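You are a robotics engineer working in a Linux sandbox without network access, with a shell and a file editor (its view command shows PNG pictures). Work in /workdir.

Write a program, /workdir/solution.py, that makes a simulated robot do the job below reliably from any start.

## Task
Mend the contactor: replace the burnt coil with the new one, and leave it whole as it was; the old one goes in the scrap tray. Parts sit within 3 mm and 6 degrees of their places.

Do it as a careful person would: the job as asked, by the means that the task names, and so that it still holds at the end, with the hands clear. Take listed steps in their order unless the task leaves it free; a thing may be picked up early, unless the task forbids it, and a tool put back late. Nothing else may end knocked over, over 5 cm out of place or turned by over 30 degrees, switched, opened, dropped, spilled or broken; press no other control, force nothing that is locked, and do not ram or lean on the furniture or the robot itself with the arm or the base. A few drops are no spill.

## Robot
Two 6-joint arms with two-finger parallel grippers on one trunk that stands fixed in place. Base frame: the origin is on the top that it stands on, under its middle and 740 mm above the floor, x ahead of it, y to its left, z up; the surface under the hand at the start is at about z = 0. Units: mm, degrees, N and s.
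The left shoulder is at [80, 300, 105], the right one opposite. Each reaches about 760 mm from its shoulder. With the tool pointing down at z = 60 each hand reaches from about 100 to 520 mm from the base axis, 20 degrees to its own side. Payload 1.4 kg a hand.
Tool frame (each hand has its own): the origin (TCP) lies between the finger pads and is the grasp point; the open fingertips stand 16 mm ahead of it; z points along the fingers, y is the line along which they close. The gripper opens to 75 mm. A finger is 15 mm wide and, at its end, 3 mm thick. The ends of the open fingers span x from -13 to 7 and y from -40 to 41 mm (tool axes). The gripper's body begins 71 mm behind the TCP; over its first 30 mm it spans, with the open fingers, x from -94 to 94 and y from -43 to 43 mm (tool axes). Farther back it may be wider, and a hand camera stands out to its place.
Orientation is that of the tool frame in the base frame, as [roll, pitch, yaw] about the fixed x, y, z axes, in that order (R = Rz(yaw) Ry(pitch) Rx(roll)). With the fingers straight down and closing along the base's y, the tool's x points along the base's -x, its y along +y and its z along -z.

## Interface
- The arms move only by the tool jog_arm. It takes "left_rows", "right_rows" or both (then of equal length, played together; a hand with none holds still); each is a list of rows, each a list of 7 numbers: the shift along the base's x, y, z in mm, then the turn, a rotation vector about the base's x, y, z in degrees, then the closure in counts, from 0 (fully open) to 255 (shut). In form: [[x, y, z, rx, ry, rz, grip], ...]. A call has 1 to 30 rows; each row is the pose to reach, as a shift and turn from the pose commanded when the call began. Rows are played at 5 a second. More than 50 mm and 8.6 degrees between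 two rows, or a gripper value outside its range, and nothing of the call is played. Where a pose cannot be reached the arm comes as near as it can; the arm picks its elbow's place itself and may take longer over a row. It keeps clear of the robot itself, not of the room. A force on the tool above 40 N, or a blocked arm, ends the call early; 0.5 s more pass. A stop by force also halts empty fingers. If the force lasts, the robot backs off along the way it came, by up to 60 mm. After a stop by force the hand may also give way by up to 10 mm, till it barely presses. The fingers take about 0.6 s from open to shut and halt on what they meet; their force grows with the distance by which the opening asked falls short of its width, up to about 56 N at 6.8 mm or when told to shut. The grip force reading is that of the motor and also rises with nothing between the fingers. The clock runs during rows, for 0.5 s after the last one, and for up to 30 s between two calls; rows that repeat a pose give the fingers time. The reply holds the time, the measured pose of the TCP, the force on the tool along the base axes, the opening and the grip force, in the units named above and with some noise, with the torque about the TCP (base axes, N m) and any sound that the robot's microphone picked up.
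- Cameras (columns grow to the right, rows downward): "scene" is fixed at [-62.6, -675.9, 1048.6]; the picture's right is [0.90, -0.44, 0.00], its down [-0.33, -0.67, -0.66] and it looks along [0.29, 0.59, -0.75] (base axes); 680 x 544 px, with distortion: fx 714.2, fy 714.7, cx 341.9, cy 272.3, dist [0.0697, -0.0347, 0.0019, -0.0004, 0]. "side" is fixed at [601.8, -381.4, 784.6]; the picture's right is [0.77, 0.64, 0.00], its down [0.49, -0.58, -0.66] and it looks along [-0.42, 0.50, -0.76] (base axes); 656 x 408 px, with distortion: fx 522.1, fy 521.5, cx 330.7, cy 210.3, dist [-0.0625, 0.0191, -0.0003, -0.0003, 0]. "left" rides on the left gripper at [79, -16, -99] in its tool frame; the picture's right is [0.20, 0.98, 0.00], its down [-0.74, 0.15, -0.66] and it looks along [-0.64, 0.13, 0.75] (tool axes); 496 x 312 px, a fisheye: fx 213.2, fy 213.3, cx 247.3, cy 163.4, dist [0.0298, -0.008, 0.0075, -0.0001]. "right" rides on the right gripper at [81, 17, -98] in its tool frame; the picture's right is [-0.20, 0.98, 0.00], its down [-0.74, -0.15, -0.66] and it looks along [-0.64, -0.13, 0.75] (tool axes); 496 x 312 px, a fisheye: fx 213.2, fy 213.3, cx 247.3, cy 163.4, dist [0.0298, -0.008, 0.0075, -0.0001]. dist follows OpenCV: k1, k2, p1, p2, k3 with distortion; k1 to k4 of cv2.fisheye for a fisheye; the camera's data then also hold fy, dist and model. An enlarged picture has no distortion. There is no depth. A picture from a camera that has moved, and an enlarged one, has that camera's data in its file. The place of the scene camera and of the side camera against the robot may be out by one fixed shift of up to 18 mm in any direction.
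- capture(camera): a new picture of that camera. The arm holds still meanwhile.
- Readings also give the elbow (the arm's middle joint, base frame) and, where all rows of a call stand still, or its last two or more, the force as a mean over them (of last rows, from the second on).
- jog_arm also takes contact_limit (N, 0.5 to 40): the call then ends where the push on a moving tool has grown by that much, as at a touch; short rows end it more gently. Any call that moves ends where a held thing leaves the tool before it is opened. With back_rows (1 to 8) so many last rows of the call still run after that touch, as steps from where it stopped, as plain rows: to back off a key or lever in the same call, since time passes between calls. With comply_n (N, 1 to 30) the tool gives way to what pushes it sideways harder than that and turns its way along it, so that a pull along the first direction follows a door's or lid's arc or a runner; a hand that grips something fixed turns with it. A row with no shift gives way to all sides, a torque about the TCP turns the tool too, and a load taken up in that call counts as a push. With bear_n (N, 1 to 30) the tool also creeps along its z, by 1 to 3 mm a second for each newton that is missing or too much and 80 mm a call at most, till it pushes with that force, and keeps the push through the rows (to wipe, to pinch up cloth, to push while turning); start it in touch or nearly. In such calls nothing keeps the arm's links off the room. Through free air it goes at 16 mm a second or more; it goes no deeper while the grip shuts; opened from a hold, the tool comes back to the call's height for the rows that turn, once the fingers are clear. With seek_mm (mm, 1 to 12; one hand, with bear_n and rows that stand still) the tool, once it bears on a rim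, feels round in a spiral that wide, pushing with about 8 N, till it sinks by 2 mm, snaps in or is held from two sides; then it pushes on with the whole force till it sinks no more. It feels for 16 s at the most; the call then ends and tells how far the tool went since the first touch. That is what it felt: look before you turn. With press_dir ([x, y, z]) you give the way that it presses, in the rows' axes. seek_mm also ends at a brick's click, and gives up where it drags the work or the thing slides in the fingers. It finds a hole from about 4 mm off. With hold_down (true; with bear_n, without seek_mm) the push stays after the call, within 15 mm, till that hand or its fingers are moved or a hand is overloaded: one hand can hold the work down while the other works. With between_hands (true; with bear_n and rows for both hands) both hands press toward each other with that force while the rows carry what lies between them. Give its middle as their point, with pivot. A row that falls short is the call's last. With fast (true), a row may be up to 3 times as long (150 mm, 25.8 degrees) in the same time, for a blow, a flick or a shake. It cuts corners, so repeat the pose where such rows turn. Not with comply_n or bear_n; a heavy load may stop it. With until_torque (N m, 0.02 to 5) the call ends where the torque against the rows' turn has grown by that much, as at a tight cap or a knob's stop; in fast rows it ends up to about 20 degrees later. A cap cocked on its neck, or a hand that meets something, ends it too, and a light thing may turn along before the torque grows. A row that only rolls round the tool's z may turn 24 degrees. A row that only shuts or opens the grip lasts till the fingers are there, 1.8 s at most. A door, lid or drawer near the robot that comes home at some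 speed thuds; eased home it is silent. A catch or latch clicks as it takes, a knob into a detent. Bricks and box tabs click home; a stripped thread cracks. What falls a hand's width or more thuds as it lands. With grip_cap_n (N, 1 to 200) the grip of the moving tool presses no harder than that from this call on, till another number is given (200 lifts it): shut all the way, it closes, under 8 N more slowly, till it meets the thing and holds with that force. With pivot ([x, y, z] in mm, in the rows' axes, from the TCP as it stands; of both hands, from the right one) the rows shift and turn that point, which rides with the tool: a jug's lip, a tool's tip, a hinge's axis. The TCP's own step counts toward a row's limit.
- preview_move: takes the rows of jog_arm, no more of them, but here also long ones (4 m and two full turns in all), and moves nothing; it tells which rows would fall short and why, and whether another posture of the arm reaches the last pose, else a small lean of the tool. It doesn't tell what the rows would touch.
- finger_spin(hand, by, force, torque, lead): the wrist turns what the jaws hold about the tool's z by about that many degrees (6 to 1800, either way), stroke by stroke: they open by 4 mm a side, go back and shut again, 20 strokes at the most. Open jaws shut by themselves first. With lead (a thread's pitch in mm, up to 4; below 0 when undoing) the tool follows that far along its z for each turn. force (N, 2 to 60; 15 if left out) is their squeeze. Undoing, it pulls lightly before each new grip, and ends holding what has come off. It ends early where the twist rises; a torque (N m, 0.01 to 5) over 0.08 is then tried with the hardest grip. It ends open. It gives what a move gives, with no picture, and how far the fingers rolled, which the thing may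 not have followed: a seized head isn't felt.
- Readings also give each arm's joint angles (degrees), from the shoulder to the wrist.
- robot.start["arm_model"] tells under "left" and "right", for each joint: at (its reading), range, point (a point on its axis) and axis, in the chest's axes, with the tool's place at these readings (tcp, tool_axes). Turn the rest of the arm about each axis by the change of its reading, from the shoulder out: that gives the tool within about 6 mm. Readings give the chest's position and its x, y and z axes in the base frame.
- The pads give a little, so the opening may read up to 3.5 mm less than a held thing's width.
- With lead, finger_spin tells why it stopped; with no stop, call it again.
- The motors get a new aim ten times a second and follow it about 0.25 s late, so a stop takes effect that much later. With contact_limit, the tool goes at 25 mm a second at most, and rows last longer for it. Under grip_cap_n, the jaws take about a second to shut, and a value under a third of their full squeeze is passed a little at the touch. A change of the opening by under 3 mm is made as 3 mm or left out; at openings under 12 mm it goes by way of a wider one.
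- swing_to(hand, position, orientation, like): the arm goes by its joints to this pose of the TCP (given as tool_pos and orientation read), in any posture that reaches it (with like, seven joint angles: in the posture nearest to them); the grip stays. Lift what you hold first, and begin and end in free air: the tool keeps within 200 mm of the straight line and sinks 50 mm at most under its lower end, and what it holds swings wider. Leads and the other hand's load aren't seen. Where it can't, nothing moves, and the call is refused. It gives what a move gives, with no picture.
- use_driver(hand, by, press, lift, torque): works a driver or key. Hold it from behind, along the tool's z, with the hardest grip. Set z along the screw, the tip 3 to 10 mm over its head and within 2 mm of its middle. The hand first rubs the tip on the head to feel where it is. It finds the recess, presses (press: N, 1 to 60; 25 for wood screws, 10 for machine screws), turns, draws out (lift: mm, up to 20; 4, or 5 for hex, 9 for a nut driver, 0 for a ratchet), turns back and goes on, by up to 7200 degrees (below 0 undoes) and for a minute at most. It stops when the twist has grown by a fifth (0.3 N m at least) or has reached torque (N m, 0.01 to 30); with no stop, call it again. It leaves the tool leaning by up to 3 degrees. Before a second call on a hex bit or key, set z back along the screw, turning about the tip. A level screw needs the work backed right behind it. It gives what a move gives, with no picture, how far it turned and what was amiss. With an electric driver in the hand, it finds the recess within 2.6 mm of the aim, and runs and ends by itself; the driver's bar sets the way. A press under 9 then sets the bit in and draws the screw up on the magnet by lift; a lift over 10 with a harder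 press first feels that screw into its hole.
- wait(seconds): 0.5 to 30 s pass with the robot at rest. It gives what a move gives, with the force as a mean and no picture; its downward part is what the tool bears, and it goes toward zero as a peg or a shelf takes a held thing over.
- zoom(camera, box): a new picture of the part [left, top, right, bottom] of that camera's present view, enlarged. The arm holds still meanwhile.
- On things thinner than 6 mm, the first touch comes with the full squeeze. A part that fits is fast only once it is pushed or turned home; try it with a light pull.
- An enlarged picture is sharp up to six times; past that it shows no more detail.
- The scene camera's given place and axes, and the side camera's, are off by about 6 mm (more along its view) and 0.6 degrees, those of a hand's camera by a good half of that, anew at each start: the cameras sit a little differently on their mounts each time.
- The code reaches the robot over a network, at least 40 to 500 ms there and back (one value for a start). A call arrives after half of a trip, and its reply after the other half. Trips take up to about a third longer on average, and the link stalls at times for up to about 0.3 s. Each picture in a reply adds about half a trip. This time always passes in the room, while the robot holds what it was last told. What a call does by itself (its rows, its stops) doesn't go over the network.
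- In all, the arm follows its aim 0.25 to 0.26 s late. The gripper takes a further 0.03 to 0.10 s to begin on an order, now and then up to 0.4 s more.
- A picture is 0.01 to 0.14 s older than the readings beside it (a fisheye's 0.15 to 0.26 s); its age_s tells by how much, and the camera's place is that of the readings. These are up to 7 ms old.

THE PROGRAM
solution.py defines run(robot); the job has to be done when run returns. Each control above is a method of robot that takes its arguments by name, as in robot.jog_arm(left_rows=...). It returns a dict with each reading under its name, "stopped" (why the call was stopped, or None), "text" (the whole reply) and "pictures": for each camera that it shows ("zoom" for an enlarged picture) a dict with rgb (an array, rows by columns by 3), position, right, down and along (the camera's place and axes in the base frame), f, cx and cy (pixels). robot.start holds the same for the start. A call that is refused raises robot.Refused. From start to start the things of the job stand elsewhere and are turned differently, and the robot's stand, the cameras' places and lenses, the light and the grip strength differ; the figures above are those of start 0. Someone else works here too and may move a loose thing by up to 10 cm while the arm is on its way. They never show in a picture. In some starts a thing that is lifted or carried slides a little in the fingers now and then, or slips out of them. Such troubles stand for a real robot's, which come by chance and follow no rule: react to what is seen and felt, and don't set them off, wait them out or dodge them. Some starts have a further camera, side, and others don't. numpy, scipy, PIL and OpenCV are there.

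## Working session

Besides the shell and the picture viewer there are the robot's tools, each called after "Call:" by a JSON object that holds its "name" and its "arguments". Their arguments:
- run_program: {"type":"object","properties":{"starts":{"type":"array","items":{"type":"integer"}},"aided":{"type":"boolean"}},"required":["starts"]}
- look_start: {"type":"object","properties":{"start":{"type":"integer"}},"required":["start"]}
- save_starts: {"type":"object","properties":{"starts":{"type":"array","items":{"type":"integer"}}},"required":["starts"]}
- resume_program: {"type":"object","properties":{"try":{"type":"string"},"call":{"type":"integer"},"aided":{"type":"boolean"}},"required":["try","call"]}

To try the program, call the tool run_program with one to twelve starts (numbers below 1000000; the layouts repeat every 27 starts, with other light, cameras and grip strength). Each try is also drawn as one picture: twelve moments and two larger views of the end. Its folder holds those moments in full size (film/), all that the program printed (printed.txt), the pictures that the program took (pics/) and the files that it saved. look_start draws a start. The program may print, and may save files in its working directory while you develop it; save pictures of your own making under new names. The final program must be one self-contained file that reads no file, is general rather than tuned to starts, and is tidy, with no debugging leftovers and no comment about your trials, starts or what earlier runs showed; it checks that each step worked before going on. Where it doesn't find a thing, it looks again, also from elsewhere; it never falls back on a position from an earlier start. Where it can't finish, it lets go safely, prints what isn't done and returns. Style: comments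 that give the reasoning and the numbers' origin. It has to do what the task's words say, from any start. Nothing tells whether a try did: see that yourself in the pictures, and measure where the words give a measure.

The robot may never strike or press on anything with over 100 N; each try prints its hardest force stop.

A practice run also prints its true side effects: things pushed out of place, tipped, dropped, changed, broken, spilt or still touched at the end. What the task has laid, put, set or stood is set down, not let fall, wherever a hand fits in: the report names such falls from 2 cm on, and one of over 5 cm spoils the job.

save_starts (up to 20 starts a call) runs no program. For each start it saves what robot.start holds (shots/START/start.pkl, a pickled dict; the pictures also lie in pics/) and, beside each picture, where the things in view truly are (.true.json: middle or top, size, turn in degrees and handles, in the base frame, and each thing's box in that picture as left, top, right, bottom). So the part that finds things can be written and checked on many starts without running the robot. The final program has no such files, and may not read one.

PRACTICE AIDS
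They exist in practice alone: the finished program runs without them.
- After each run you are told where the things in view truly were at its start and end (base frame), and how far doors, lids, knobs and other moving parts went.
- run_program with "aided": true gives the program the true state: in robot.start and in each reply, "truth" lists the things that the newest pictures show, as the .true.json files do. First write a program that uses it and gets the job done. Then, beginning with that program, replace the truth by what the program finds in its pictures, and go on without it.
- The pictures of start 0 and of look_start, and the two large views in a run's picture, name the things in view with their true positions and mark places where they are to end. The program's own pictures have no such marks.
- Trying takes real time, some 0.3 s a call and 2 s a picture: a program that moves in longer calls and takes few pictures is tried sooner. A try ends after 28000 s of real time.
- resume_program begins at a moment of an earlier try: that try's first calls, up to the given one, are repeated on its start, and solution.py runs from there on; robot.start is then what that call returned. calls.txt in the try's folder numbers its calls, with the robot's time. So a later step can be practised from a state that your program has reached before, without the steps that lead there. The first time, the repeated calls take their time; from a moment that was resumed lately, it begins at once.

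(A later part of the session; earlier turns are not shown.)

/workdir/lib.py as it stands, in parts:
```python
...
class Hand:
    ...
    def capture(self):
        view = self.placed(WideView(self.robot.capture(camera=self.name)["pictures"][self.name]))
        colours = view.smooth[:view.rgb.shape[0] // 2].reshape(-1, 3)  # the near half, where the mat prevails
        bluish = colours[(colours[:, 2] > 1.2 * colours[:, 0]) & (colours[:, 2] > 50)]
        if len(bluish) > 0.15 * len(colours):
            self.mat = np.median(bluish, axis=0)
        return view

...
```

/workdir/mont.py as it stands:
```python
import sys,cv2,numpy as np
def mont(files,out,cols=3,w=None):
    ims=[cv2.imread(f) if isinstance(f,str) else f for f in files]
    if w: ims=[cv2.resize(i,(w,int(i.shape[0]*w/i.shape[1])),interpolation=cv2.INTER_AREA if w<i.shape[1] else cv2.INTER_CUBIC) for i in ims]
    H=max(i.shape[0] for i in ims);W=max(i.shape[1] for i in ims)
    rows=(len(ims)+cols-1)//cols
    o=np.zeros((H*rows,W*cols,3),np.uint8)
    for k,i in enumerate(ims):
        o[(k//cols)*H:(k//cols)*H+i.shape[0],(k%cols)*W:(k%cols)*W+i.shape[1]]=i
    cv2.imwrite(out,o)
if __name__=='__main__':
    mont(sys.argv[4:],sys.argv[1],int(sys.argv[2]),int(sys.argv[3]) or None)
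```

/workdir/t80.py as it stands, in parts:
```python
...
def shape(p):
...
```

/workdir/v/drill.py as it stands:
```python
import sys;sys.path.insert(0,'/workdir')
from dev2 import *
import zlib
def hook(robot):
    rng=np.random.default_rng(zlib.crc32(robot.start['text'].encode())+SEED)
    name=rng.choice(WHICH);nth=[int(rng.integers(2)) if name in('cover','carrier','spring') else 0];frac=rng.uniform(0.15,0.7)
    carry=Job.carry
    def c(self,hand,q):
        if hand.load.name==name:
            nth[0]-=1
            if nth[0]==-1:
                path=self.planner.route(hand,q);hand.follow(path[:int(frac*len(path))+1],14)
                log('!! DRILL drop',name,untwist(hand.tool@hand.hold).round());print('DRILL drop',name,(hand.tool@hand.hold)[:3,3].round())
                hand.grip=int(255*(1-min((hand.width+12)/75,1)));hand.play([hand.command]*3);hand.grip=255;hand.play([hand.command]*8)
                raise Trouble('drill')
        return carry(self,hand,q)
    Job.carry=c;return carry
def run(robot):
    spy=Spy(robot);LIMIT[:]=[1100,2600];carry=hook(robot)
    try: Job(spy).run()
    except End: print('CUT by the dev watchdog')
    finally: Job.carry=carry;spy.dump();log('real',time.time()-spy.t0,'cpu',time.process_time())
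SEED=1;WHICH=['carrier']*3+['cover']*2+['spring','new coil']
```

```bash
cd /workdir && cat src/h_job.py
```

```text
# ----------------------------------------------------------------------------------------------
# The job.
# ----------------------------------------------------------------------------------------------

# Lookouts of the left hand (mirrored for the right): position, pitch, yaw. The first three are over 5 cm
# above the contactor and short of the leaflet, wherever those stand. At the last a hand waits, swung aside.
LOOKOUTS = [((220, 300, 165), 0, -25), ((230, 150, 190), 8, -10), ((220, 190, 185), 8, -60),
            ((340, 300, 200), 15, -55), ((210, 360, 165), 0, 35), ((120, 440, 165), 0, 70)]


def gap_between(shape, A, B):
    """How far the corners of a shape at A are from those at B: sideways at its foot, and in height."""
    foot = np.array([(x, y, 0) for x in (shape.low[0], shape.high[0]) for y in (shape.low[1], shape.high[1])])
    gap = apply(A, foot) - apply(B, foot)
    return np.linalg.norm(gap[:, :2], axis=1).max(), gap[:, 2].mean()


def travelled(shape, A, B):
    """The longest way that a corner of the shape goes from pose A to pose B."""
    return np.linalg.norm(apply(A, shape.hull) - apply(B, shape.hull), axis=1).max()


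class Job:
    def __init__(self, robot):
        self.robot = robot
        self.hands = [Hand(robot, "left", 1), Hand(robot, "right", -1)]
        self.bench = Bench()
        self.planner = Planner(self.bench, self.hands)
        self.busy = None  # the hand that is away from where it waits
        self.way_up = None  # while that hand is down among things: the height from which it came
        self.fast = False  # whether the cover has been pressed home
        self.shaken = False  # whether the parts in the contactor may have been knocked since they were last seen
        self.failures = 0  # troubles since a part was last put somewhere
        self.rearranged = []  # the parts moved aside, and the shoves, since a part last got to its place

    @property
    def load(self):
        return self.busy and self.busy.load

    # -- getting about

    def lookout(self, hand, k):
        (x, y, z), pitch, yaw = LOOKOUTS[k]
        return hand.within_limits(hand.arm.joints(aimed((x, hand.side * y, z), pitch, hand.side * yaw)), 3)

    def travel(self, hand, q):
        """Takes a hand to a posture in free air. Only one hand is out over the work at a time."""
        if self.busy is not hand:
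            self.withdraw()
        self.busy = hand
        if np.abs(q - hand.q).max() > 1:
            hand.follow(self.planner.route(hand, q), 32)

    def withdraw(self):
        if self.busy:
            self.travel(self.busy, self.lookout(self.busy, -1))
        self.busy = None

    def back_out(self, hand):
        if self.way_up is not None:
            hand.rise(self.way_up)
        self.way_up = None

    def get_clear(self, hand):
        """A part can slide down in the fingers, so the hand rises till the part is seen to hang in free air."""
        for extra in (4, 10, 16, 22):  # a loaded arm can stay a centimetre under its command
            lack = self.planner.lacking(hand)
            if not lack:
                return
            hand.rise(hand.tool[2, 3] + lack + extra)
            self.look(hand)
        raise Trouble(f"the {hand.load.name} does not get clear")

    def carry(self, hand, q):
        """Takes the load to a posture. Before the way narrows it is looked at; returns False if it has slid."""
        path, hold = self.planner.route(hand, q), hand.hold
        roomy = np.flatnonzero(np.linalg.norm((hand.tool_at(path) - hand.tool_at(q))[:, :3, 3], axis=1) > 70)
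        if len(roomy) > 4:
            hand.follow(path[:roomy[-1] + 1], 14)
            path = path[roomy[-1] + 1:]
            self.look(hand)
            if travelled(hand.load.shape, hold, hand.hold) > 6:
                return False
        hand.follow(path, 14)
        return True

    # -- looking

    def look(self, hand, thing=None, freedom=STANDING, needed=FAIR):
        """One close view: corrects the hand by the base, and measures its load and this thing anew.

        Returns whether the thing is where it should be; if not, it is no longer known.
        """
        bench, load = self.bench, hand.load
        with_base = (thing is None and load is None) or size((hand.tool[:3, 3] - bench.base.middle)[:2]) < 70
        points = [apply(bench.base.T, BASE.hull)] if with_base else []
        points += [apply(thing.T, thing.shape.hull)] if thing else []
        points += [apply(hand.tool @ hand.hold, load.shape.hull)] if load else []
        view = hand.zoom(np.vstack(points))
        if load:
            self.check_load(hand, view)
        if with_base and not self.take_bearings(hand, view) and thing is None:
            return False
        if thing:
            fit = bench.measure(hand, view, thing, thing.T, freedom)
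            if fit.count < 60 and fit.quality <= FAIR:
                return thing.known  # it is hidden from here, which tells nothing
            thing.known = fit.quality > needed
            if not thing.known:
                return False
            hand.believe(fit)
            thing.T = fit.place
        return True

    def take_bearings(self, hand, view):
        """Corrects the hand by the base. Returns whether that was found.

        It is bolted down, so if it does not show at its place, the hand is farther off than it knew.
        Then all that was learned about its errors is doubted again, and a wider view is searched.
        """
        base, learned = self.bench.base, (hand.error, hand.doubt)
        fit = self.bench.measure(hand, view, base, base.T, FIXED)
        if fit.quality <= GOOD:
            hand.doubt = hand.doubt + np.diag(ERROR_SPREAD ** 2.0)
            view = hand.zoom(box_about(base.middle, 170, 60))
            hand.believe(self.bench.measure(hand, view, base, base.T, FIXED))
            fit = self.bench.measure(hand, view, base, base.T, FIXED)  # now with the right edges hidden
            if fit.quality <= SURE:
                hand.error, hand.doubt = learned
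                return False
        hand.believe(fit)
        return True

    def check_load(self, hand, view):
        """Measures how the part sits in the fingers. It can slide along the pads and turn between them."""
        part, best = hand.load, None
        scene = hand.in_front()[:1] + [(shape, inv(hand.camera) @ T) for shape, T in self.bench.scene()]
        # It mostly slides down. Flat faces can also slide sideways, by up to half their width.
        slides = product((0,) if part.round else (0, 14, -14, 28, -28), (0, 10, 20))
        guesses = [(0, 0, (1.5, 0.7, 1.5, 1.5, 2, 1.5))] + [(*slide, (6, 1, 6, 3, 10, 3)) for slide in slides]
        for aside, down, spread in guesses:
            guess = inv(hand.camera) @ raised(hand.tool @ shift(aside, 0, 0) @ hand.hold, -down)
            fit = Fit(view, part.shape, guess, spread, scene, inv(hand.hold) @ shift(*PAD))
            if not (aside or down) and fit.count < 60 and fit.quality <= GOOD:
                return  # it is hidden from the camera, which tells nothing
            hold = hand.mount @ fit.T
            on_pads = part.bulk[0].distance(apply(inv(hold), [PAD]))[0] < 11  # the fingertips reach 10 mm past that
            if on_pads and fit.quality > (SURE if aside else GOOD) and fit.beats(best):
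                best = fit
                # A fit that comes back to the last one is right, even where grey on grey makes it faint.
                if fit.quality > SURE or travelled(part.shape, hold, hand.hold) < 1.2:
                    break
        if best is None:
            raise Trouble(f"the {part.name} is not seen in the fingers")
        hand.hold = hand.mount @ best.T

    def prepare(self):
        """Lifts the hands from where they start, finds each camera's place on its hand and swings them aside."""
        for hand in (hand for hand in self.hands if hand.mount is hand.listed_mount):
            way = line(hand.read, hand.arm.forward(self.lookout(hand, 0)))
            hand.follow(hand.within_limits(hand.arm.joints(way)), 32)
            for k in (0, 4, 5):
                self.travel(hand, self.lookout(hand, k))
                if hand.find_mount():
                    break
            else:
                raise Trouble(f"the {hand.name} camera does not show the fingers")
            hand.open(NARROW)
            self.withdraw()

    def survey(self):
        """Finds the contactor and the leaflet, and charts the bare mat."""
        bench = self.bench
        fits = sorted(filter(None, map(self.find_contactor, self.hands)), key=lambda found: -found[1].quality)
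        if not fits:
            raise Trouble("the contactor was not found")
        gap = between(fits[0][1].place, fits[-1][1].place)
        if size(gap[:3]) > 120 or size(gap[3:]) > 20:  # more than the hands' errors can make
            fits, gap = fits[:1], np.zeros(6)
        # Each hand errs in its own way. The room's frame is laid halfway, and both hands are tied to it.
        middle = moved(fits[0][1].place, gap / 2)
        bench.base.put_at(shift(*middle[:2, 3], 0) @ spin(0, 0, heading(middle)))
        for hand, fit in fits:
            hand.believe(fit)
            hand.anchor(bench.base.T @ spin(0, 0, -heading(fit.place)) @ shift(*-fit.place[:2, 3], 0))
        for part in (bench.old, bench.spring, bench.carrier, bench.cover):
            part.put_at(bench.seat(part))
        bench.sights.clear()
        self.look_round((0, 1))
        # The robot's own mast stands where the readings put it, which is a little off in the room's frame.
        offsets = [hand.tool_at(q) - hand.arm.forward(q) for hand in self.hands for q in [self.lookout(hand, 1)]]
        bench.stand.T = shift(*np.mean(offsets, axis=0)[:2, 3], 0)
        bench.place_leaflet()

    def find_contactor(self, hand):
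        """Its fault label, 18 x 80 mm of yellow, gives it away; so do the leaflet's drawings, till they are fitted."""
        bench, whole = self.bench, Thing("contactor", WHOLE)
        for k in range(3):
            self.travel(hand, self.lookout(hand, k))
            bench.glance(hand)
            labels = [patch.mean(0) for patch in bench.yellow_patches(8) if 15 < len(patch) < 250]
            for label in sorted(labels, key=size)[:4]:
                fit = bench.recognise(hand, whole, label, 80, bench.lies(whole, label))
                if fit:
                    return hand, fit
        return None

    def go_and_see(self, hand, k):
        """Takes a hand to a lookout, unless something stands there, and corrects it by the base."""
        q = self.lookout(hand, k)
        if min(self.planner.body_room(hand, q[None])[0],
               self.planner.room(apply(hand.tool_at(q), finger_points(NARROW))).min()) < 15:
            return False
        self.travel(hand, q)
        if hand.width > NARROW + 5:
            hand.open(NARROW)
        if hand.faces(self.bench.base.middle):
            self.look(hand)
        return True

    def look_round(self, lookouts):
        """Adds the sights from these lookouts to the chart, and returns its odd patches."""
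        for hand, k in product(self.hands, lookouts):
            if self.go_and_see(hand, k):
                self.bench.glance(hand)
        return self.bench.chart()

    def pick_out(self, hand, thing, centre, reach, thorough=True):
        """Whether the hand, as it stands, finds the thing near this point."""
        lists = self.bench.lies(thing, centre)
        lists = lists if thorough else [next(lists)]
        fit = hand.faces(centre) and self.bench.recognise(hand, thing, centre, reach, lists)
        if fit:
            hand.believe(fit)
            # The shapes look the same after a half turn, so the heading that is nearer to the old one is kept.
            flip = thing.T is not None and thing.shape is not SPRING and abs(heading(inv(fit.place) @ thing.T)) > 90
            thing.put_at(fit.place @ spin(0, 0, 180 * flip))
        return bool(fit)

    def seek(self, thing, centre, reach, views, thorough=True):
        """Looks for the thing near a point from so many of the lookouts that see it best."""
        def hindrance(choice):
            """How far off and how slanting the sight is; being hidden counts as a metre more."""
            hand, k = choice
            room = inv(hand.tool_at(self.lookout(hand, k)) @ hand.mount)
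            X = apply(room, box_about(centre, 25, 30))
            depth = np.maximum(X[:, 2], 1)
            scene = [(finger_shape(NARROW), inv(hand.mount))] + [(shape, room @ T) for shape, T in self.bench.scene()]
            hidden = ~hand.lens.shows(X) | (trace(scene, X / depth[:, None])[0] < depth - 40)
            return np.mean((X ** 2).sum(1) / depth + 1000 * hidden)
        for hand, k in sorted(product(self.hands, range(len(LOOKOUTS) - 1)), key=hindrance):
            if views and self.go_and_see(hand, k):
                if self.pick_out(hand, thing, centre, reach, thorough):
                    return True
                views -= 1
        return False

    def find(self, thing):
        """Whether a thing is found where it was last, or else at an odd patch of the chart, from ever more lookouts."""
        bench = self.bench
        if thing.T is not None:
            centre = thing.middle * (1, 1, 0)
            if self.busy and self.pick_out(self.busy, thing, centre, 75) or self.seek(thing, centre, 110, views=1):
                return True
            bench.sights.clear()
        for lookouts, views in (((), 1) if bench.sights else ((0, 1), 1)), ((2, 3, 4), 2):
            centres = self.look_round(lookouts)
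            if thing.T is not None:
                # No patch shows next to the table's edge, in the tray or the contactor, or against the leaflet.
                # The leaflet's front is left for the second round, as the drawings there can mislead.
                centres += [near.middle * (1, 1, 0) for near in (thing, bench.base, bench.tray) if near.T is not None]
                ends, front = [(-80, y, 0) for y in both(235)], [(-110, y, 0) for y in range(-160, 161, 80)]
                centres += list(apply(bench.leaflet.T, ends + front if views > 1 else ends))
            centres.sort(key=lambda centre: size(centre - (bench.base if thing.T is None else thing).middle))
            # What has not been handled yet stands upright; the rest may have fallen over.
            modes = (False,) if thing.T is None else (False, True)
            if any(self.seek(thing, centre, 55, views, thorough) for thorough in modes for centre in centres):
                bench.chart()
                return True
        bench.sights.clear()
        return False

    # -- taking and putting

    def is_in(self, part, place):
        """Whether the part, as last seen, is in this place."""
        bench = self.bench
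        if not part.known or place == "tray" and bench.tray.T is None:
            return False
        if place == "seat":
            gap = between(part.like(bench.seat(part), part.T), part.T)
< truncated lines 292-316 >
...in)).min() for thing in crowded) for other in others}
        near = [other for other in sorted(others, key=gaps.get) if gaps[other] < 65]  # nearer than they would be put
        # None is moved a second time before a shove has been tried.
        aside = [which for which in [part, *near] if self.rearranged.count(which) <= self.rearranged.count("shove")]
        grip = self.planner.taking(dict.fromkeys([(part, place), *product(aside, ["table"])]))
        self.rearranged.append(grip[0] if grip else "shove")
        return grip

    def steer(self, hand, part, now, goal, tolerance):
        """Looks and corrects till now() is within tolerance of goal(); both are poses of this part.

        The joints stick and slip by some tenths of a millimetre, so this is a matter of trying till it fits.
        """
        for attempt in range(12):
            if not self.look(hand, None if hand.load else part, SEATED):
                raise Trouble("the work is not seen")
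            sideways, height = gap_between(part.shape, now(), goal())
            if sideways < tolerance * (1 + attempt / 8) and -1 - attempt / 8 < height < 1 + tolerance:
                return
            hand.nudge(goal() @ inv(now()) @ hand.tool, now()[:3, 3])
        raise Trouble("the hand does not settle")

    def take(self, part, place):
        """Grips the part and lifts it into free air. Returns early where it has been moved meanwhile."""
        grip = self.planner.taking([(part, place)]) or self.way_round(part, place)
        if grip is None:
            self.shove(part)
            return
        part, hand, grasp, width, column = grip
        planned, freedom = part.T, STANDING if self.is_in(part, "table") else SEATED
        self.shaken |= freedom is SEATED and not self.is_in(part, "seat")
        self.travel(hand, hand.joints_for(raised(planned @ grasp, column.empty)))
        hand.open(column.opening)

        def target():
            """The grasp keeps the planned heading, which matters where the part is round."""
            return part.like(part.T, planned)
        if not self.look(hand, part, freedom):
            return
        if part is self.bench.cover:
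            part.T = part.T @ self.bench.cover_turn(hand, part.T)
        if part is self.bench.new and self.bench.coil_reversed(hand):
            part.turn_over()
            return
        if gap_between(part.shape, planned, target())[0] > 8:
            return
        hand.straight(raised(target() @ grasp, column.empty))
        self.way_up = hand.tool[2, 3]
        if size(hand.straight(raised(target() @ grasp, 2))[:3]) > 10:
            raise Trouble(f"the fingers met something beside the {part.name}")
        self.steer(hand, part, lambda: hand.tool @ inv(grasp), target, 1.3)
        hand.shut(part.force)
        if abs(hand.width - width) > 4:
            part.known = False
            raise Trouble(f"the fingers did not close on the {part.name}")
        hand.load, hand.hold, start = part, inv(hand.tool) @ part.T, hand.tool
        part.put_at(None, known=False)
        self.way_up, self.fast = start[2, 3] + column.loaded, False
        if not hand.pull_out(column.loaded):
            # A part that has been cocked in its guides only jams the more, so it is set back for a new grip.
            hand.straight(start, pace=5, free=False)
            self.release(hand, column.opening, column.empty)
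            raise Trouble(f"the {part.name} does not come free")
        self.way_up = None
        self.look(hand)

    def shove(self, part):
        """Pushes a part out of a corner into which it has fallen. Afterwards it has to be found again."""
        plan = part.heights.min() < 12 and self.planner.shoving(part)  # on the table or on the contactor's plate
        if not plan:
            part.known = False  # it may have been seen wrongly
            raise Trouble(f"no hand can get at the {part.name}")
        (hand, start, rise, push), planned = plan, part.middle
        self.travel(hand, hand.joints_for(raised(start, rise)))
        hand.open(NARROW)
        if not self.look(hand, part) or size(part.middle - planned) > 8:
            return
        start = shift(*part.middle - planned) @ start
        hand.straight(raised(start, rise))
        self.way_up = hand.tool[2, 3]
        if size(hand.straight(start)[:3]) > 10:
            raise Trouble(f"the fingers met something beside the {part.name}")
        part.put_at(push @ part.T, known=False)
        hand.straight(push @ start, pace=4, free=False)
        hand.straight(shift(*0.8 * push[:3, 3]) @ start, free=False)
        self.back_out(hand)

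    def put(self, hand, place):
        """Takes the load to this place, or to a stop on the way, and leaves it there, unless the place has changed."""
        part, bench = hand.load, self.bench
        self.get_clear(hand)
        place, goal, column = self.planner.leaving(hand, place)
        if not self.carry(hand, hand.joints_for(raised(goal, column.loaded) @ inv(hand.hold))):
            return
        if place == "tray":
            planned = bench.tray.T
            if not (self.look(hand, bench.tray, needed=SURE) or self.pick_out(hand, bench.tray, planned[:3, 3], 110)):
                bench.strike_out(planned[:3, 3], 190)  # someone may have moved it by 100 mm
                return
            if gap_between(TRAY, planned, bench.tray.T)[0] > 12:
                return
            goal = bench.tray.T @ inv(planned) @ goal
        elif place == "table":
            self.look(hand)
            if not bench.still_bare(hand, apply(goal, part.shape.middle), part.radius + 10):
                bench.strike_out(apply(goal, part.shape.middle), part.radius)
                return
        self.way_up = (raised(goal, column.loaded) @ inv(hand.hold))[2, 3]
        if place != "seat":
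            self.set_down(hand, goal)
        elif not self.insert(hand, goal, column.loaded):
            return
        self.release(hand, column.opening, column.empty)
        self.look(hand, part, SEATED, SURE if part is bench.spring else FAIR)
        self.failures = 0
        if place != "table":
            self.planner.mishaps.clear()
            self.rearranged.clear()

    def release(self, hand, opening, rise):
        hand.load.put_at(hand.tool @ hand.hold, known=False)
        self.way_up = hand.tool[2, 3] + rise
        hand.open(opening)
        self.back_out(hand)

    def set_down(self, hand, goal):
        """Away from the contactor the table's height is known to about 5 mm, so the last stretch goes by touch."""
        hand.straight(raised(goal, 8) @ inv(hand.hold))
        if not hand.lower(25) or (hand.tool @ hand.hold)[2, 3] > goal[2, 3] + 12:
            self.bench.strike_out(goal[:3, 3], hand.load.radius)
            raise Trouble(f"the {hand.load.name} does not get down to the table")

    def insert(self, hand, seat, top):
        """Lines the part up just over its guides and lets it down. Returns False if what is under it is amiss."""
        part, bench = hand.load, self.bench

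        def now():
            return hand.tool @ hand.hold

        def height():
            return now()[2, 3] - seat[2, 3]
        self.steer(hand, part, now, lambda: raised(part.like(seat, now()), min(height(), top)), 3)
        under = bench.parts[bench.parts.index(part) - 1]
        if self.shaken and under is not bench.old:
            self.shaken = False
            if not (self.look(hand, under, SEATED) and self.is_in(under, "seat")):
                self.way_up = None
                return False
        if part is bench.spring:
            self.tip_in(hand, seat)
            return True
        for attempt in range(4):
            # Each new attempt aims 1 mm aside, in case the pictures mislead.
            goal = shift(*min(attempt, 1) * apply(spin(0, 0, 120 * attempt), (1, 0, 0))) @ seat
            self.steer(hand, part, now, lambda: raised(part.like(goal, now()), part.entry + 2.5), 0.7)
            if hand.lower(height() - part.entry + 3.5):
                hand.feel_round()
            if 8 < height() < part.entry - 1.5:
                hand.straight(raised(part.like(seat, now()), 3) @ inv(hand.hold), pace=5, free=False)
            hand.lower(height() + 3)
            self.look(hand)
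            if part is bench.cover and height() < 8:
                self.press(hand)
                return True
            if height() < 3:
                return True
        self.shaken = True
        raise Trouble(f"the {part.name} stops short of its seat")

    def tip_in(self, hand, seat):
        """The spring has under a millimetre of play in the coil's ring, and neither is chamfered.

        So it is tilted by 9 degrees, which puts its far edge 4.5 mm under its near one. That edge is dipped in
        2.5 mm short of its place and pushed with 3 N against the ring, which centres it. There it is righted.
        """
        part = hand.load
        across = level(hand.tool[:3, 1]) * (1 if hand.slack(hand.q) > 10 else -1)  # or the other way, for the wrist
        away = np.cross(across, UP)
        to_edge = part.shape.high[0] * away
        tilted = turned(part.like(seat, hand.tool @ hand.hold), seat[:3, 3] + to_edge, 9 * across)
        over = shift(*(part.entry + 1.5) * UP - 2.5 * away) @ tilted
        self.steer(hand, part, lambda: hand.tool @ hand.hold, lambda: over, 0.9)
        hand.lower(3.5 + between(over, hand.tool @ hand.hold)[2], push=4)  # to 2 mm under the ring's top
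        hand.bear(3 * away - UP)
        T = hand.tool @ hand.hold
        path = [turned(hand.tool, T[:3, 3] + to_edge, -tilt * across) for tilt in np.linspace(0, lean(T), 6)[1:]]
        hand.follow(hand.joints_for(np.array(path)) + hand.leads(3 * away - 3 * UP), pace=4, free=False)
        hand.relax()
        # Stopped by the ring, the soft arm reads about 3 mm too far; with nothing in the way, that push takes it 15.
        if size(between(seat, hand.tool @ hand.hold)[:2]) > 9:
            raise Trouble("the spring has slid over the ring")

    def press(self, hand):
        """Pushes till the cover snaps on, which takes 25 N at most."""
        for force in range(10, 35, 4):
            stop = hand.bear(-force * UP)
            snapped = "snap" in hand.reply["text"]
            if stop or snapped:
                break
        hand.relax()
        if not snapped:
            # The microphone may have missed it. A pull of 4 N is too little to open it again.
            start = hand.tool[2, 3]
            hand.bear(4 * UP)
            hand.relax()
            if hand.tool[2, 3] > start + 2.5:
                raise Trouble("the cover has not snapped on")
        self.fast = True

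    def unload(self):
        """The last resort with a load that can be brought nowhere: it is lowered onto whatever is under it."""
        if self.load:
            hand = self.busy
            for _ in range(25):
                if hand.straight(raised(hand.tool, -12), pace=5, free=False)[2] < -9:
                    break
            hand.relax()
            self.release(hand, hand.width + 13, 2 * hand.load.radius)

    def recover(self):
        """After a trouble: backs out the way the hand came, and finds out whether it still has its load."""
        hand, part = self.busy, self.load
        if hand is None:
            return
        hand.friction = FRICTION  # what was learned while something was in the way is wrong
        hand.relax()
        if part and hand.width < NARROW:
            # It has fallen, so it is now somewhere under the fingertips.
            part.put_at(hand.tool @ hand.hold, known=False)
            part.T = raised(part.T, -min(part.heights.min(), part.heights.max() - hand.tool[2, 3] + 30))
            hand.open(NARROW)
            self.way_up, self.shaken = max(hand.tool[2, 3] + 20, self.way_up or 0, 120), True
        elif not part and hand.grip == 255:
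            hand.open(max(hand.width, 30) + 13)
        self.back_out(hand)
        if self.failures > 4:
            self.unload()

    # -- the order of the work

    def remaining(self):
        """The steps still to do, as (part, place), in the leaflet's order."""
        bench = self.bench
        steps = [(bench.old, "tray")] + [(part, "seat") for part in bench.parts[1:]]
        while steps and self.is_in(*steps[0]) and (steps[0][0] is not bench.cover or self.fast):
            steps.pop(0)
        return steps

    def advance(self):
        """Does the one thing that the state of the bench calls for. Returns whether the job is done."""
        bench = self.bench
        if not bench.leaflet.known:
            self.prepare()
            self.survey()
        lost = [thing for thing in [bench.tray, *bench.parts] if not thing.known and thing is not self.load]
        if lost:
            if self.load:
                self.put(self.busy, "table")
            elif not self.find(lost[0]):
                lost[0].needed = max(lost[0].needed - 0.02, FAIR)  # it may show poorly where it lies
                raise Trouble(f"the {lost[0].name} was not found")
            return False
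        steps = self.remaining()
        if not steps:
            self.withdraw()
            return True
        # Whatever is in the tray or on the contactor out of its turn goes to the table first, from the top down.
        top = max((part for part, _ in steps if part.known and not self.is_in(part, "table")),
                  key=lambda part: (self.is_in(part, "tray"), part.heights.max()), default=steps[0][0])
        part, place = steps[0] if top is steps[0][0] else (top, "table")
        if self.load:
            self.put(self.busy, place if self.load is part and self.failures < 2 else "table")
        else:
            self.take(part, place)
        return False

    def run(self):
        """Eight takes and eight puts do the job; the other rounds are for mishaps."""
        troubles, trouble = (Trouble, self.robot.Refused, np.linalg.LinAlgError), None
        for _ in range(80):
            try:
                if trouble:
                    self.recover()
                trouble = None
                if self.advance():
                    print("The contactor is mended, and the burnt coil is in the scrap tray.")
                    return
            except troubles as error:
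                trouble, self.failures = error, self.failures + 1
                self.planner.mishaps.append((self.busy or self.hands[0]).tool)
                if self.failures > 8:
                    break
        for step in (self.recover, self.unload, self.withdraw):
            try:
                step()
            except troubles as error:
                print(f"Could not clear the hands away: {error}")
        left = ", ".join(f"{part.name} into its {place}" for part, place in self.remaining())
        print(f"Giving up ({trouble or 'too many mishaps'}). Not done: {left or 'clearing the hands away'}.")


def run(robot):
    Job(robot).run()
```

```bash
cd /workdir && cat > solution.py <<'E'
def run(robot):
    for k in range(6):
        r=robot.jog_arm(right_rows=[[-31/12*i,101/12*i,0,0,0,6.4/12*i,32] for i in (1,2)])
        c=robot.capture(camera='left');robot.capture(camera='right')
        print(r['right_tool_pos'],r['right_contact_force'],[l for l in r['text'].split('\n') if 'hear' in l or 'sound' in l],[(t['centre'],t['tilt']) for t in c['truth'] if 'carrier' in t['name']])
E
```

```text
(no output)
```

Call:
{"name": "resume_program", "arguments": {"try": "069_start3003", "call": 254, "aided": true}}

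```text
start 3003: the program ran to its end; ended at 551 s after 18 calls; force stops 0; side effects: none; picture: runs/073_start3003/film.png
truly, at the start (base frame, mm): new coil middle [397.0, 81.0, 16.0], turned 137.0 degrees; contactor cover middle [350.0, -20.0, 69.0], turned -90.0 degrees; scrap tray top [464.0, -309.0, 3.0], turned -48.0 degrees; scrap tray middle [464.0, -309.0, 18.0], turned -48.0 degrees; green coil middle [200.0, -480.0, 25.0], turned 9.0 degrees; leaflet middle [622.0, 51.0, 133.0], turned -89.0 degrees
truly, at the end (base frame, mm): new coil middle [351.0, -21.0, 36.0], turned 90.0 degrees; return spring middle [352.0, -21.0, 58.0], turned -94.0 degrees; contact carrier middle [77.0, 58.0, 20.0], turned -68.0 degrees; contactor cover middle [346.0, -183.0, 45.0], turned -57.0 degrees; burnt coil middle [466.0, -309.0, 20.0], turned -87.0 degrees; scrap tray top [464.0, -309.0, 3.0], turned -48.0 degrees; leaflet middle [622.0, 51.0, 133.0], turned -89.0 degrees
[192.4, -10.9, 87.4] [-0.7, -2.8, -1.0] [] [([91.0, 58.0, 21.0], 90)]
[186.5, 6.0, 87.4] [-0.5, -2.6, -0.6] [] [([77.0, 58.0, 20.0], 90)]
[181.6, 22.5, 88.8] [-1.5, -4.5, -1.8] [] [([77.0, 58.0, 20.0], 90)]
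[177.2, 38.5, 88.4] [-0.9, -4.1, -0.9] [] [([77.0, 58.0, 20.0], 90)]
[172.4, 56.5, 89.0] [-0.3, -4.0, -1.0] [] [([77.0, 58.0, 20.0], 90)]
[166.9, 72.7, 89.3] [-1.1, -4.6, -1.3] [] [([77.0, 58.0, 20.0], 90)]
```

```bash
cd /workdir && python3 - <<'E'
import cv2,glob,numpy as np
from dv import mont
ims=[]
for n in (216,220,226,227,228,229):
    f=glob.glob(f'runs/069_start3011/pics/{n}_*.png')[0];im=cv2.imread(f);s=260/max(im.shape[:2]);im=cv2.resize(im,None,fx=s,fy=s,interpolation=cv2.INTER_AREA)
    o=np.zeros((260,260,3),np.uint8);o[:im.shape[0],:im.shape[1]]=im;cv2.putText(o,str(n),(4,16),0,.55,(0,0,255),2);ims.append(o)
mont(ims,'v/a.png',6)
E
sed -n 184,192p runs/069_start3011/calls.txt
sed "s/^SEED=.*/SEED=7;WHICH=['cover','cover','spring','spring','new coil','new coil','burnt coil']/" v/drill.py > solution.py
```

```text
184 336.7 s jog_arm
185 338.3 s jog_arm
186 338.5 s zoom
187 342.4 s jog_arm
188 343.3 s jog_arm
189 344.6 s jog_arm
190 346.9 s jog_arm
191 347.0 s zoom
192 348.3 s zoom
```

View /workdir/v/a.png

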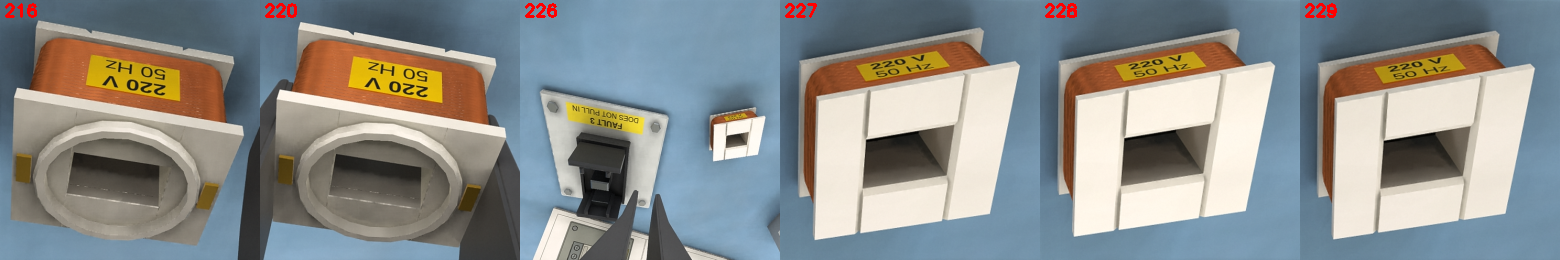

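Call:
{"name": "run_program", "arguments": {"starts": [2010]}}

```text
start 2010: the program ran to its end; ended at 1884 s after 761 calls; force stops 0; side effects: none; picture: runs/074_start2010/film.png
truly, at the start (base frame, mm): new coil middle [324.0, 111.0, 16.0], turned 159.0 degrees; contactor cover middle [300.0, -20.0, 69.0], turned -90.0 degrees; scrap tray top [243.0, -325.0, 3.0], turned -105.0 degrees; scrap tray middle [243.0, -325.0, 18.0], turned -105.0 degrees; leaflet middle [541.0, -9.0, 133.0], turned -92.0 degrees; green coil middle [150.0, -480.0, 25.0], turned 9.0 degrees
truly, at the end (base frame, mm): new coil middle [301.0, -19.0, 36.0], turned 90.0 degrees; return spring middle [301.0, -20.0, 58.0], turned -93.0 degrees; contact carrier middle [299.0, -20.0, 79.0], turned -90.0 degrees; contactor cover middle [300.0, -20.0, 69.0], turned -90.0 degrees; burnt coil middle [241.0, -324.0, 20.0], turned 151.0 degrees; scrap tray top [243.0, -325.0, 3.0], turned -105.0 degrees; green coil middle [150.0, -480.0, 25.0], turned 9.0 degrees; scrap tray middle [243.0, -325.0, 18.0], turned -105.0 degrees
DRILL drop burnt coil [ 359. -241.  119.]
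The contactor is mended, and the burnt coil is in the scrap tray.
```

```bash
cd /workdir && cp v/final69.py solution.py; grep -n '!!\|> find\|> take\|> put\|> shove\|real' runs/074_start2010/log.txt | cut -c1-170 | sed -n 6,70p; cat src/f_bench.py | sed -n 270,376p
```

```text
93:[75] > take carrier table t=190.1
121:[92] > put left table t=229.9
133:[110] > take spring table t=260.7
190:[123] > put right table t=297.0
213:[139] > take burnt coil tray t=321.7
240:[154] > put right tray t=353.1
244:[155] !! DRILL drop burnt coil [ 359. -241.  119.   -1.    6.   14.]
245:[156] !! jog_arm None ['heard: thud']
246:[157] !! TROUBLE in put: drill
249:[160] > find burnt coil t=371.1
282:[163] > take burnt coil tray t=371.1
285:[163] > find scrap tray t=371.1
296:[167] > find new coil t=382.5
304:[169] > find spring t=382.5
338:[176] > find carrier t=403.6
391:[180] > find cover t=403.6
425:[209] > put right table t=469.6
437:[227] > take burnt coil tray t=504.1
441:[230] > find burnt coil t=521.8
474:[233] > take burnt coil tray t=521.8
492:[245] > put right tray t=552.6
519:[260] > find burnt coil t=580.3
554:[264] > take burnt coil tray t=580.3
572:[276] > put right tray t=609.3
586:[290] > take new coil seat t=633.0
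602:[302] > put right seat t=656.0
640:[331] > take spring seat t=700.6
655:[334] > find spring t=708.2
763:[338] > take spring seat t=708.2
780:[343] !! TROUBLE in straight: out of reach
784:[345] > take spring seat t=740.8
787:[345] > find scrap tray t=740.8
795:[347] > find carrier t=740.8
803:[349] > find cover t=740.8
2066:[594] > shove spring t=1541.3
2086:[603] > find spring t=1592.5
2117:[605] > take spring seat t=1592.5
2225:[640] > put right seat t=1658.1
2281:[673] > take carrier seat t=1712.7
2305:[691] > put left seat t=1753.2
2336:[713] > take cover seat t=1788.8
2355:[725] > put right seat t=1815.6
2394:[756] !! jog_arm None ['heard: snap']
2404:[761] real 1588.6917798519135 cpu 543.30802179
        X = apply(T, [(x, y, 28 * (facing > 0)) for x in (-2, 0, 2) for y in (-20.3, 20.3)])
        scene = hand.in_front() + [(shape, inv(view.T) @ place) for shape, place in self.scene(but=self.new)]
        uv = view.pixels(X[trace(scene, X / X[:, 2:])[0] > X[:, 2]])
        red, _, blue = view.smooth[tuple(np.rint(uv[view.inside(uv)]).astype(int).T[::-1])].T
        return abs(facing) > 0.35 and len(red) > 3 and (np.sum(blue < 0.6 * red) > 1) != (facing > 0)

    def measure(self, hand, view, thing, T, freedom, seen=None):
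        """Fits a thing near the pose T.

        A wrong turn of the spring about its axis misplaces it by up to 3 mm and yet fits fairly. So twelve
        are tried, and the present one has a start of eight edge points, which is about the scatter.
        """
        turns = [spin(0, 0, turn) for turn in range(0, 360 if thing is self.spring else 1, 30)]
        fits = [hand.measure(view, thing.shape, T @ turn, freedom, self.scene(but=thing),
                             None if seen is None else seen @ turn) for turn in turns]
        return max(fits, key=lambda fit: fit.closeness + 8 / (fit.count + 1) * (fit is fits[0]))

    def lies(self, thing, centre):
        """Lists of the ways in which a thing may lie near a point, likeliest first, each with its freedom."""
        def headed(rests, step):
            return [spin(0, 0, turn) @ rest for rest in rests for turn in range(0, 360, step)]
        yield headed(thing.rests[:1], 15), LOOSE
        if isinstance(thing, Part) and thing.T is not None:
            # It may have come down on the contactor, at any height and tilted a little.
            near = size((centre - self.base.middle)[:2]) < 150
            tilts = (0, 0), (20, 0), (-20, 0), (0, 20), (0, -20)
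            slants = [spin(x, y, z) @ thing.T for x, y in tilts for z in (-25, 0, 25)]
            yield [raised(thing.grounded(T), z) for T in slants for z in range(0, 101 if near else 1, 16)], ASKEW
            yield headed(thing.rests[1:], 20), ASKEW
            if near:
                yield [raised(T, z) for T in headed(thing.rests, 30) for z in (20, 42, 64)], ASKEW

    def can_lie(self, thing, T):
        """Whether a thing could stay in this pose, give or take 10 mm. The leaflet's drawings fit only in mid-air."""
        if not isinstance(thing, Part):
            return True
        skin = apply(T, thing.skin)
        if skin[:, 2].min() < -10 or self.leaflet.distance(skin).min() < -20:
            return False
        gaps = [other.distance(skin) for other in self.things if other.T is not None and other is not thing]
        props = skin[np.min(gaps, axis=0) < 10] - apply(T, thing.shape.middle)
        # Off the table, what it touches must lie on all sides of its middle.
        return skin[:, 2].min() < 10 or len(props) > 0 and (props @ box_about((0, 0), 1, 0).T).max(0).min() > -5

    def recognise(self, hand, thing, centre, reach, lists):
        """Looks for a thing within reach of a point, in these lies. Returns a fit, or None.

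        Its picture in each lie is slid over a close view; the best few matches are then fitted.
        """
        n, others = 124, self.scene(but=thing)
        top = max(thing.shape.high[2], 0 if thing.T is None else thing.heights.max())
        view = hand.zoom(box_about(centre, reach + 0.7 * thing.radius, top))
        seen = cv2.resize(view.smooth, (n, n), interpolation=cv2.INTER_AREA) * (MAT / hand.mat)
        grid = np.stack(np.meshgrid(np.arange(n), np.arange(n)), -1).reshape(-1, 2)
        uv = (grid + 0.5) * view.rgb.shape[1::-1] / n - 0.5
        rays = view.rays(uv)
        depth, behind, _, _ = trace([(shape, inv(view.T) @ T) for shape, T in others] + hand.in_front(), rays)
        # For each pixel: how high up the known thing is that it shows, and how ill that explains its colour.
        cover = view.T[2, 3] + np.minimum(depth, 1e4) * np.minimum(rays @ view.T[2, :3], -1e-3)
        unexplained = unlike(seen, behind.reshape(n, n, 3))

        @lru_cache(maxsize=None)
        def gain(colour, height):
            """What each pixel gains by this colour; 0.2 is allowed for the perspective, which changes as it slides."""
            return ((unexplained - unlike(seen, colour) + 0.2) * (cover.reshape(n, n) < height)).astype(np.float32)

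        def match(lie):
            middle = np.r_[centre[:2], apply(lie, thing.shape.middle)[2]]
            anchor = np.abs(uv - view.pixels(apply(inv(view.T), middle))).sum(1).argmin()
            places = view.on_level(uv, middle[2])
            _, colours, _, hit = trace([(thing.shape, inv(view.T) @ shift(*centre[:2], 0) @ lie)], rays)
            score = np.zeros((n, n))
            for colour in map(tuple, np.unique(colours[hit == 0], axis=0)):
                mask = ((colours == colour).all(1) & (hit == 0)).reshape(n, n).astype(np.float32)
                score += cv2.filter2D(gain(WIRES if colour == STEEL else colour, round(middle[2]) + 8), -1, mask,
                                      anchor=(int(anchor % n), int(anchor // n)), borderType=cv2.BORDER_CONSTANT)
            score = np.where(np.linalg.norm(places - middle, axis=1) < reach, score.ravel(), 0)
            return score.max() * (score.max() > 0.1 * (hit == 0).sum()), shift(*places[score.argmax(), :2], 0) @ lie

        def candidates():
            # A part that has slid down into the contactor shows too little to be matched, so its way is tried first.
            if isinstance(thing, Part) and thing.T is not None and size((thing.middle - self.base.T[:3, 3])[:2]) < 40:
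                yield [raised(thing.like(self.seat(thing), thing.T), z) for z in range(0, thing.entry + 4, 4)], SEATED
            for lies, freedom in lists:
                count = max(8, len(lies) // 6) if freedom is ASKEW else 4  # a box looks much the same on any side
                matches = sorted(map(match, lies), key=lambda found: -found[0])[:count]
                yield [T for score, T in matches if score > 0], freedom
        best = None
        for places, freedom in candidates():
            fits = [hand.measure(view, thing.shape, T, freedom, others) for T in places]
            fit = max((fit for fit in fits if self.can_lie(thing, fit.place)), key=lambda fit: fit.merit, default=None)
            if fit and fit.quality > GOOD:
                # Enlarged, dark edges fade, so a very good wide fit need only be borne out.
                # That does not hold for the spring, whose wires fit well from afar in any lie.
                needed = FAIR if fit.quality > thing.needed + 0.05 and thing is not self.spring else thing.needed
                close = hand.zoom(apply(hand.camera @ fit.T, thing.shape.hull))
                for _ in range(2):
                    fit = self.measure(hand, close, thing, fit.place, freedom, seen=fit.T)
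                # Under 100 edge points are a sliver, which fits in several lies; a clear view has 200 to 700.
                telling = fit.quality > needed and fit.count > 100
                if telling and self.can_lie(thing, fit.place) and fit.beats(best):
                    best = fit
            if best and best.quality > CERTAIN:
                break
        return best
```

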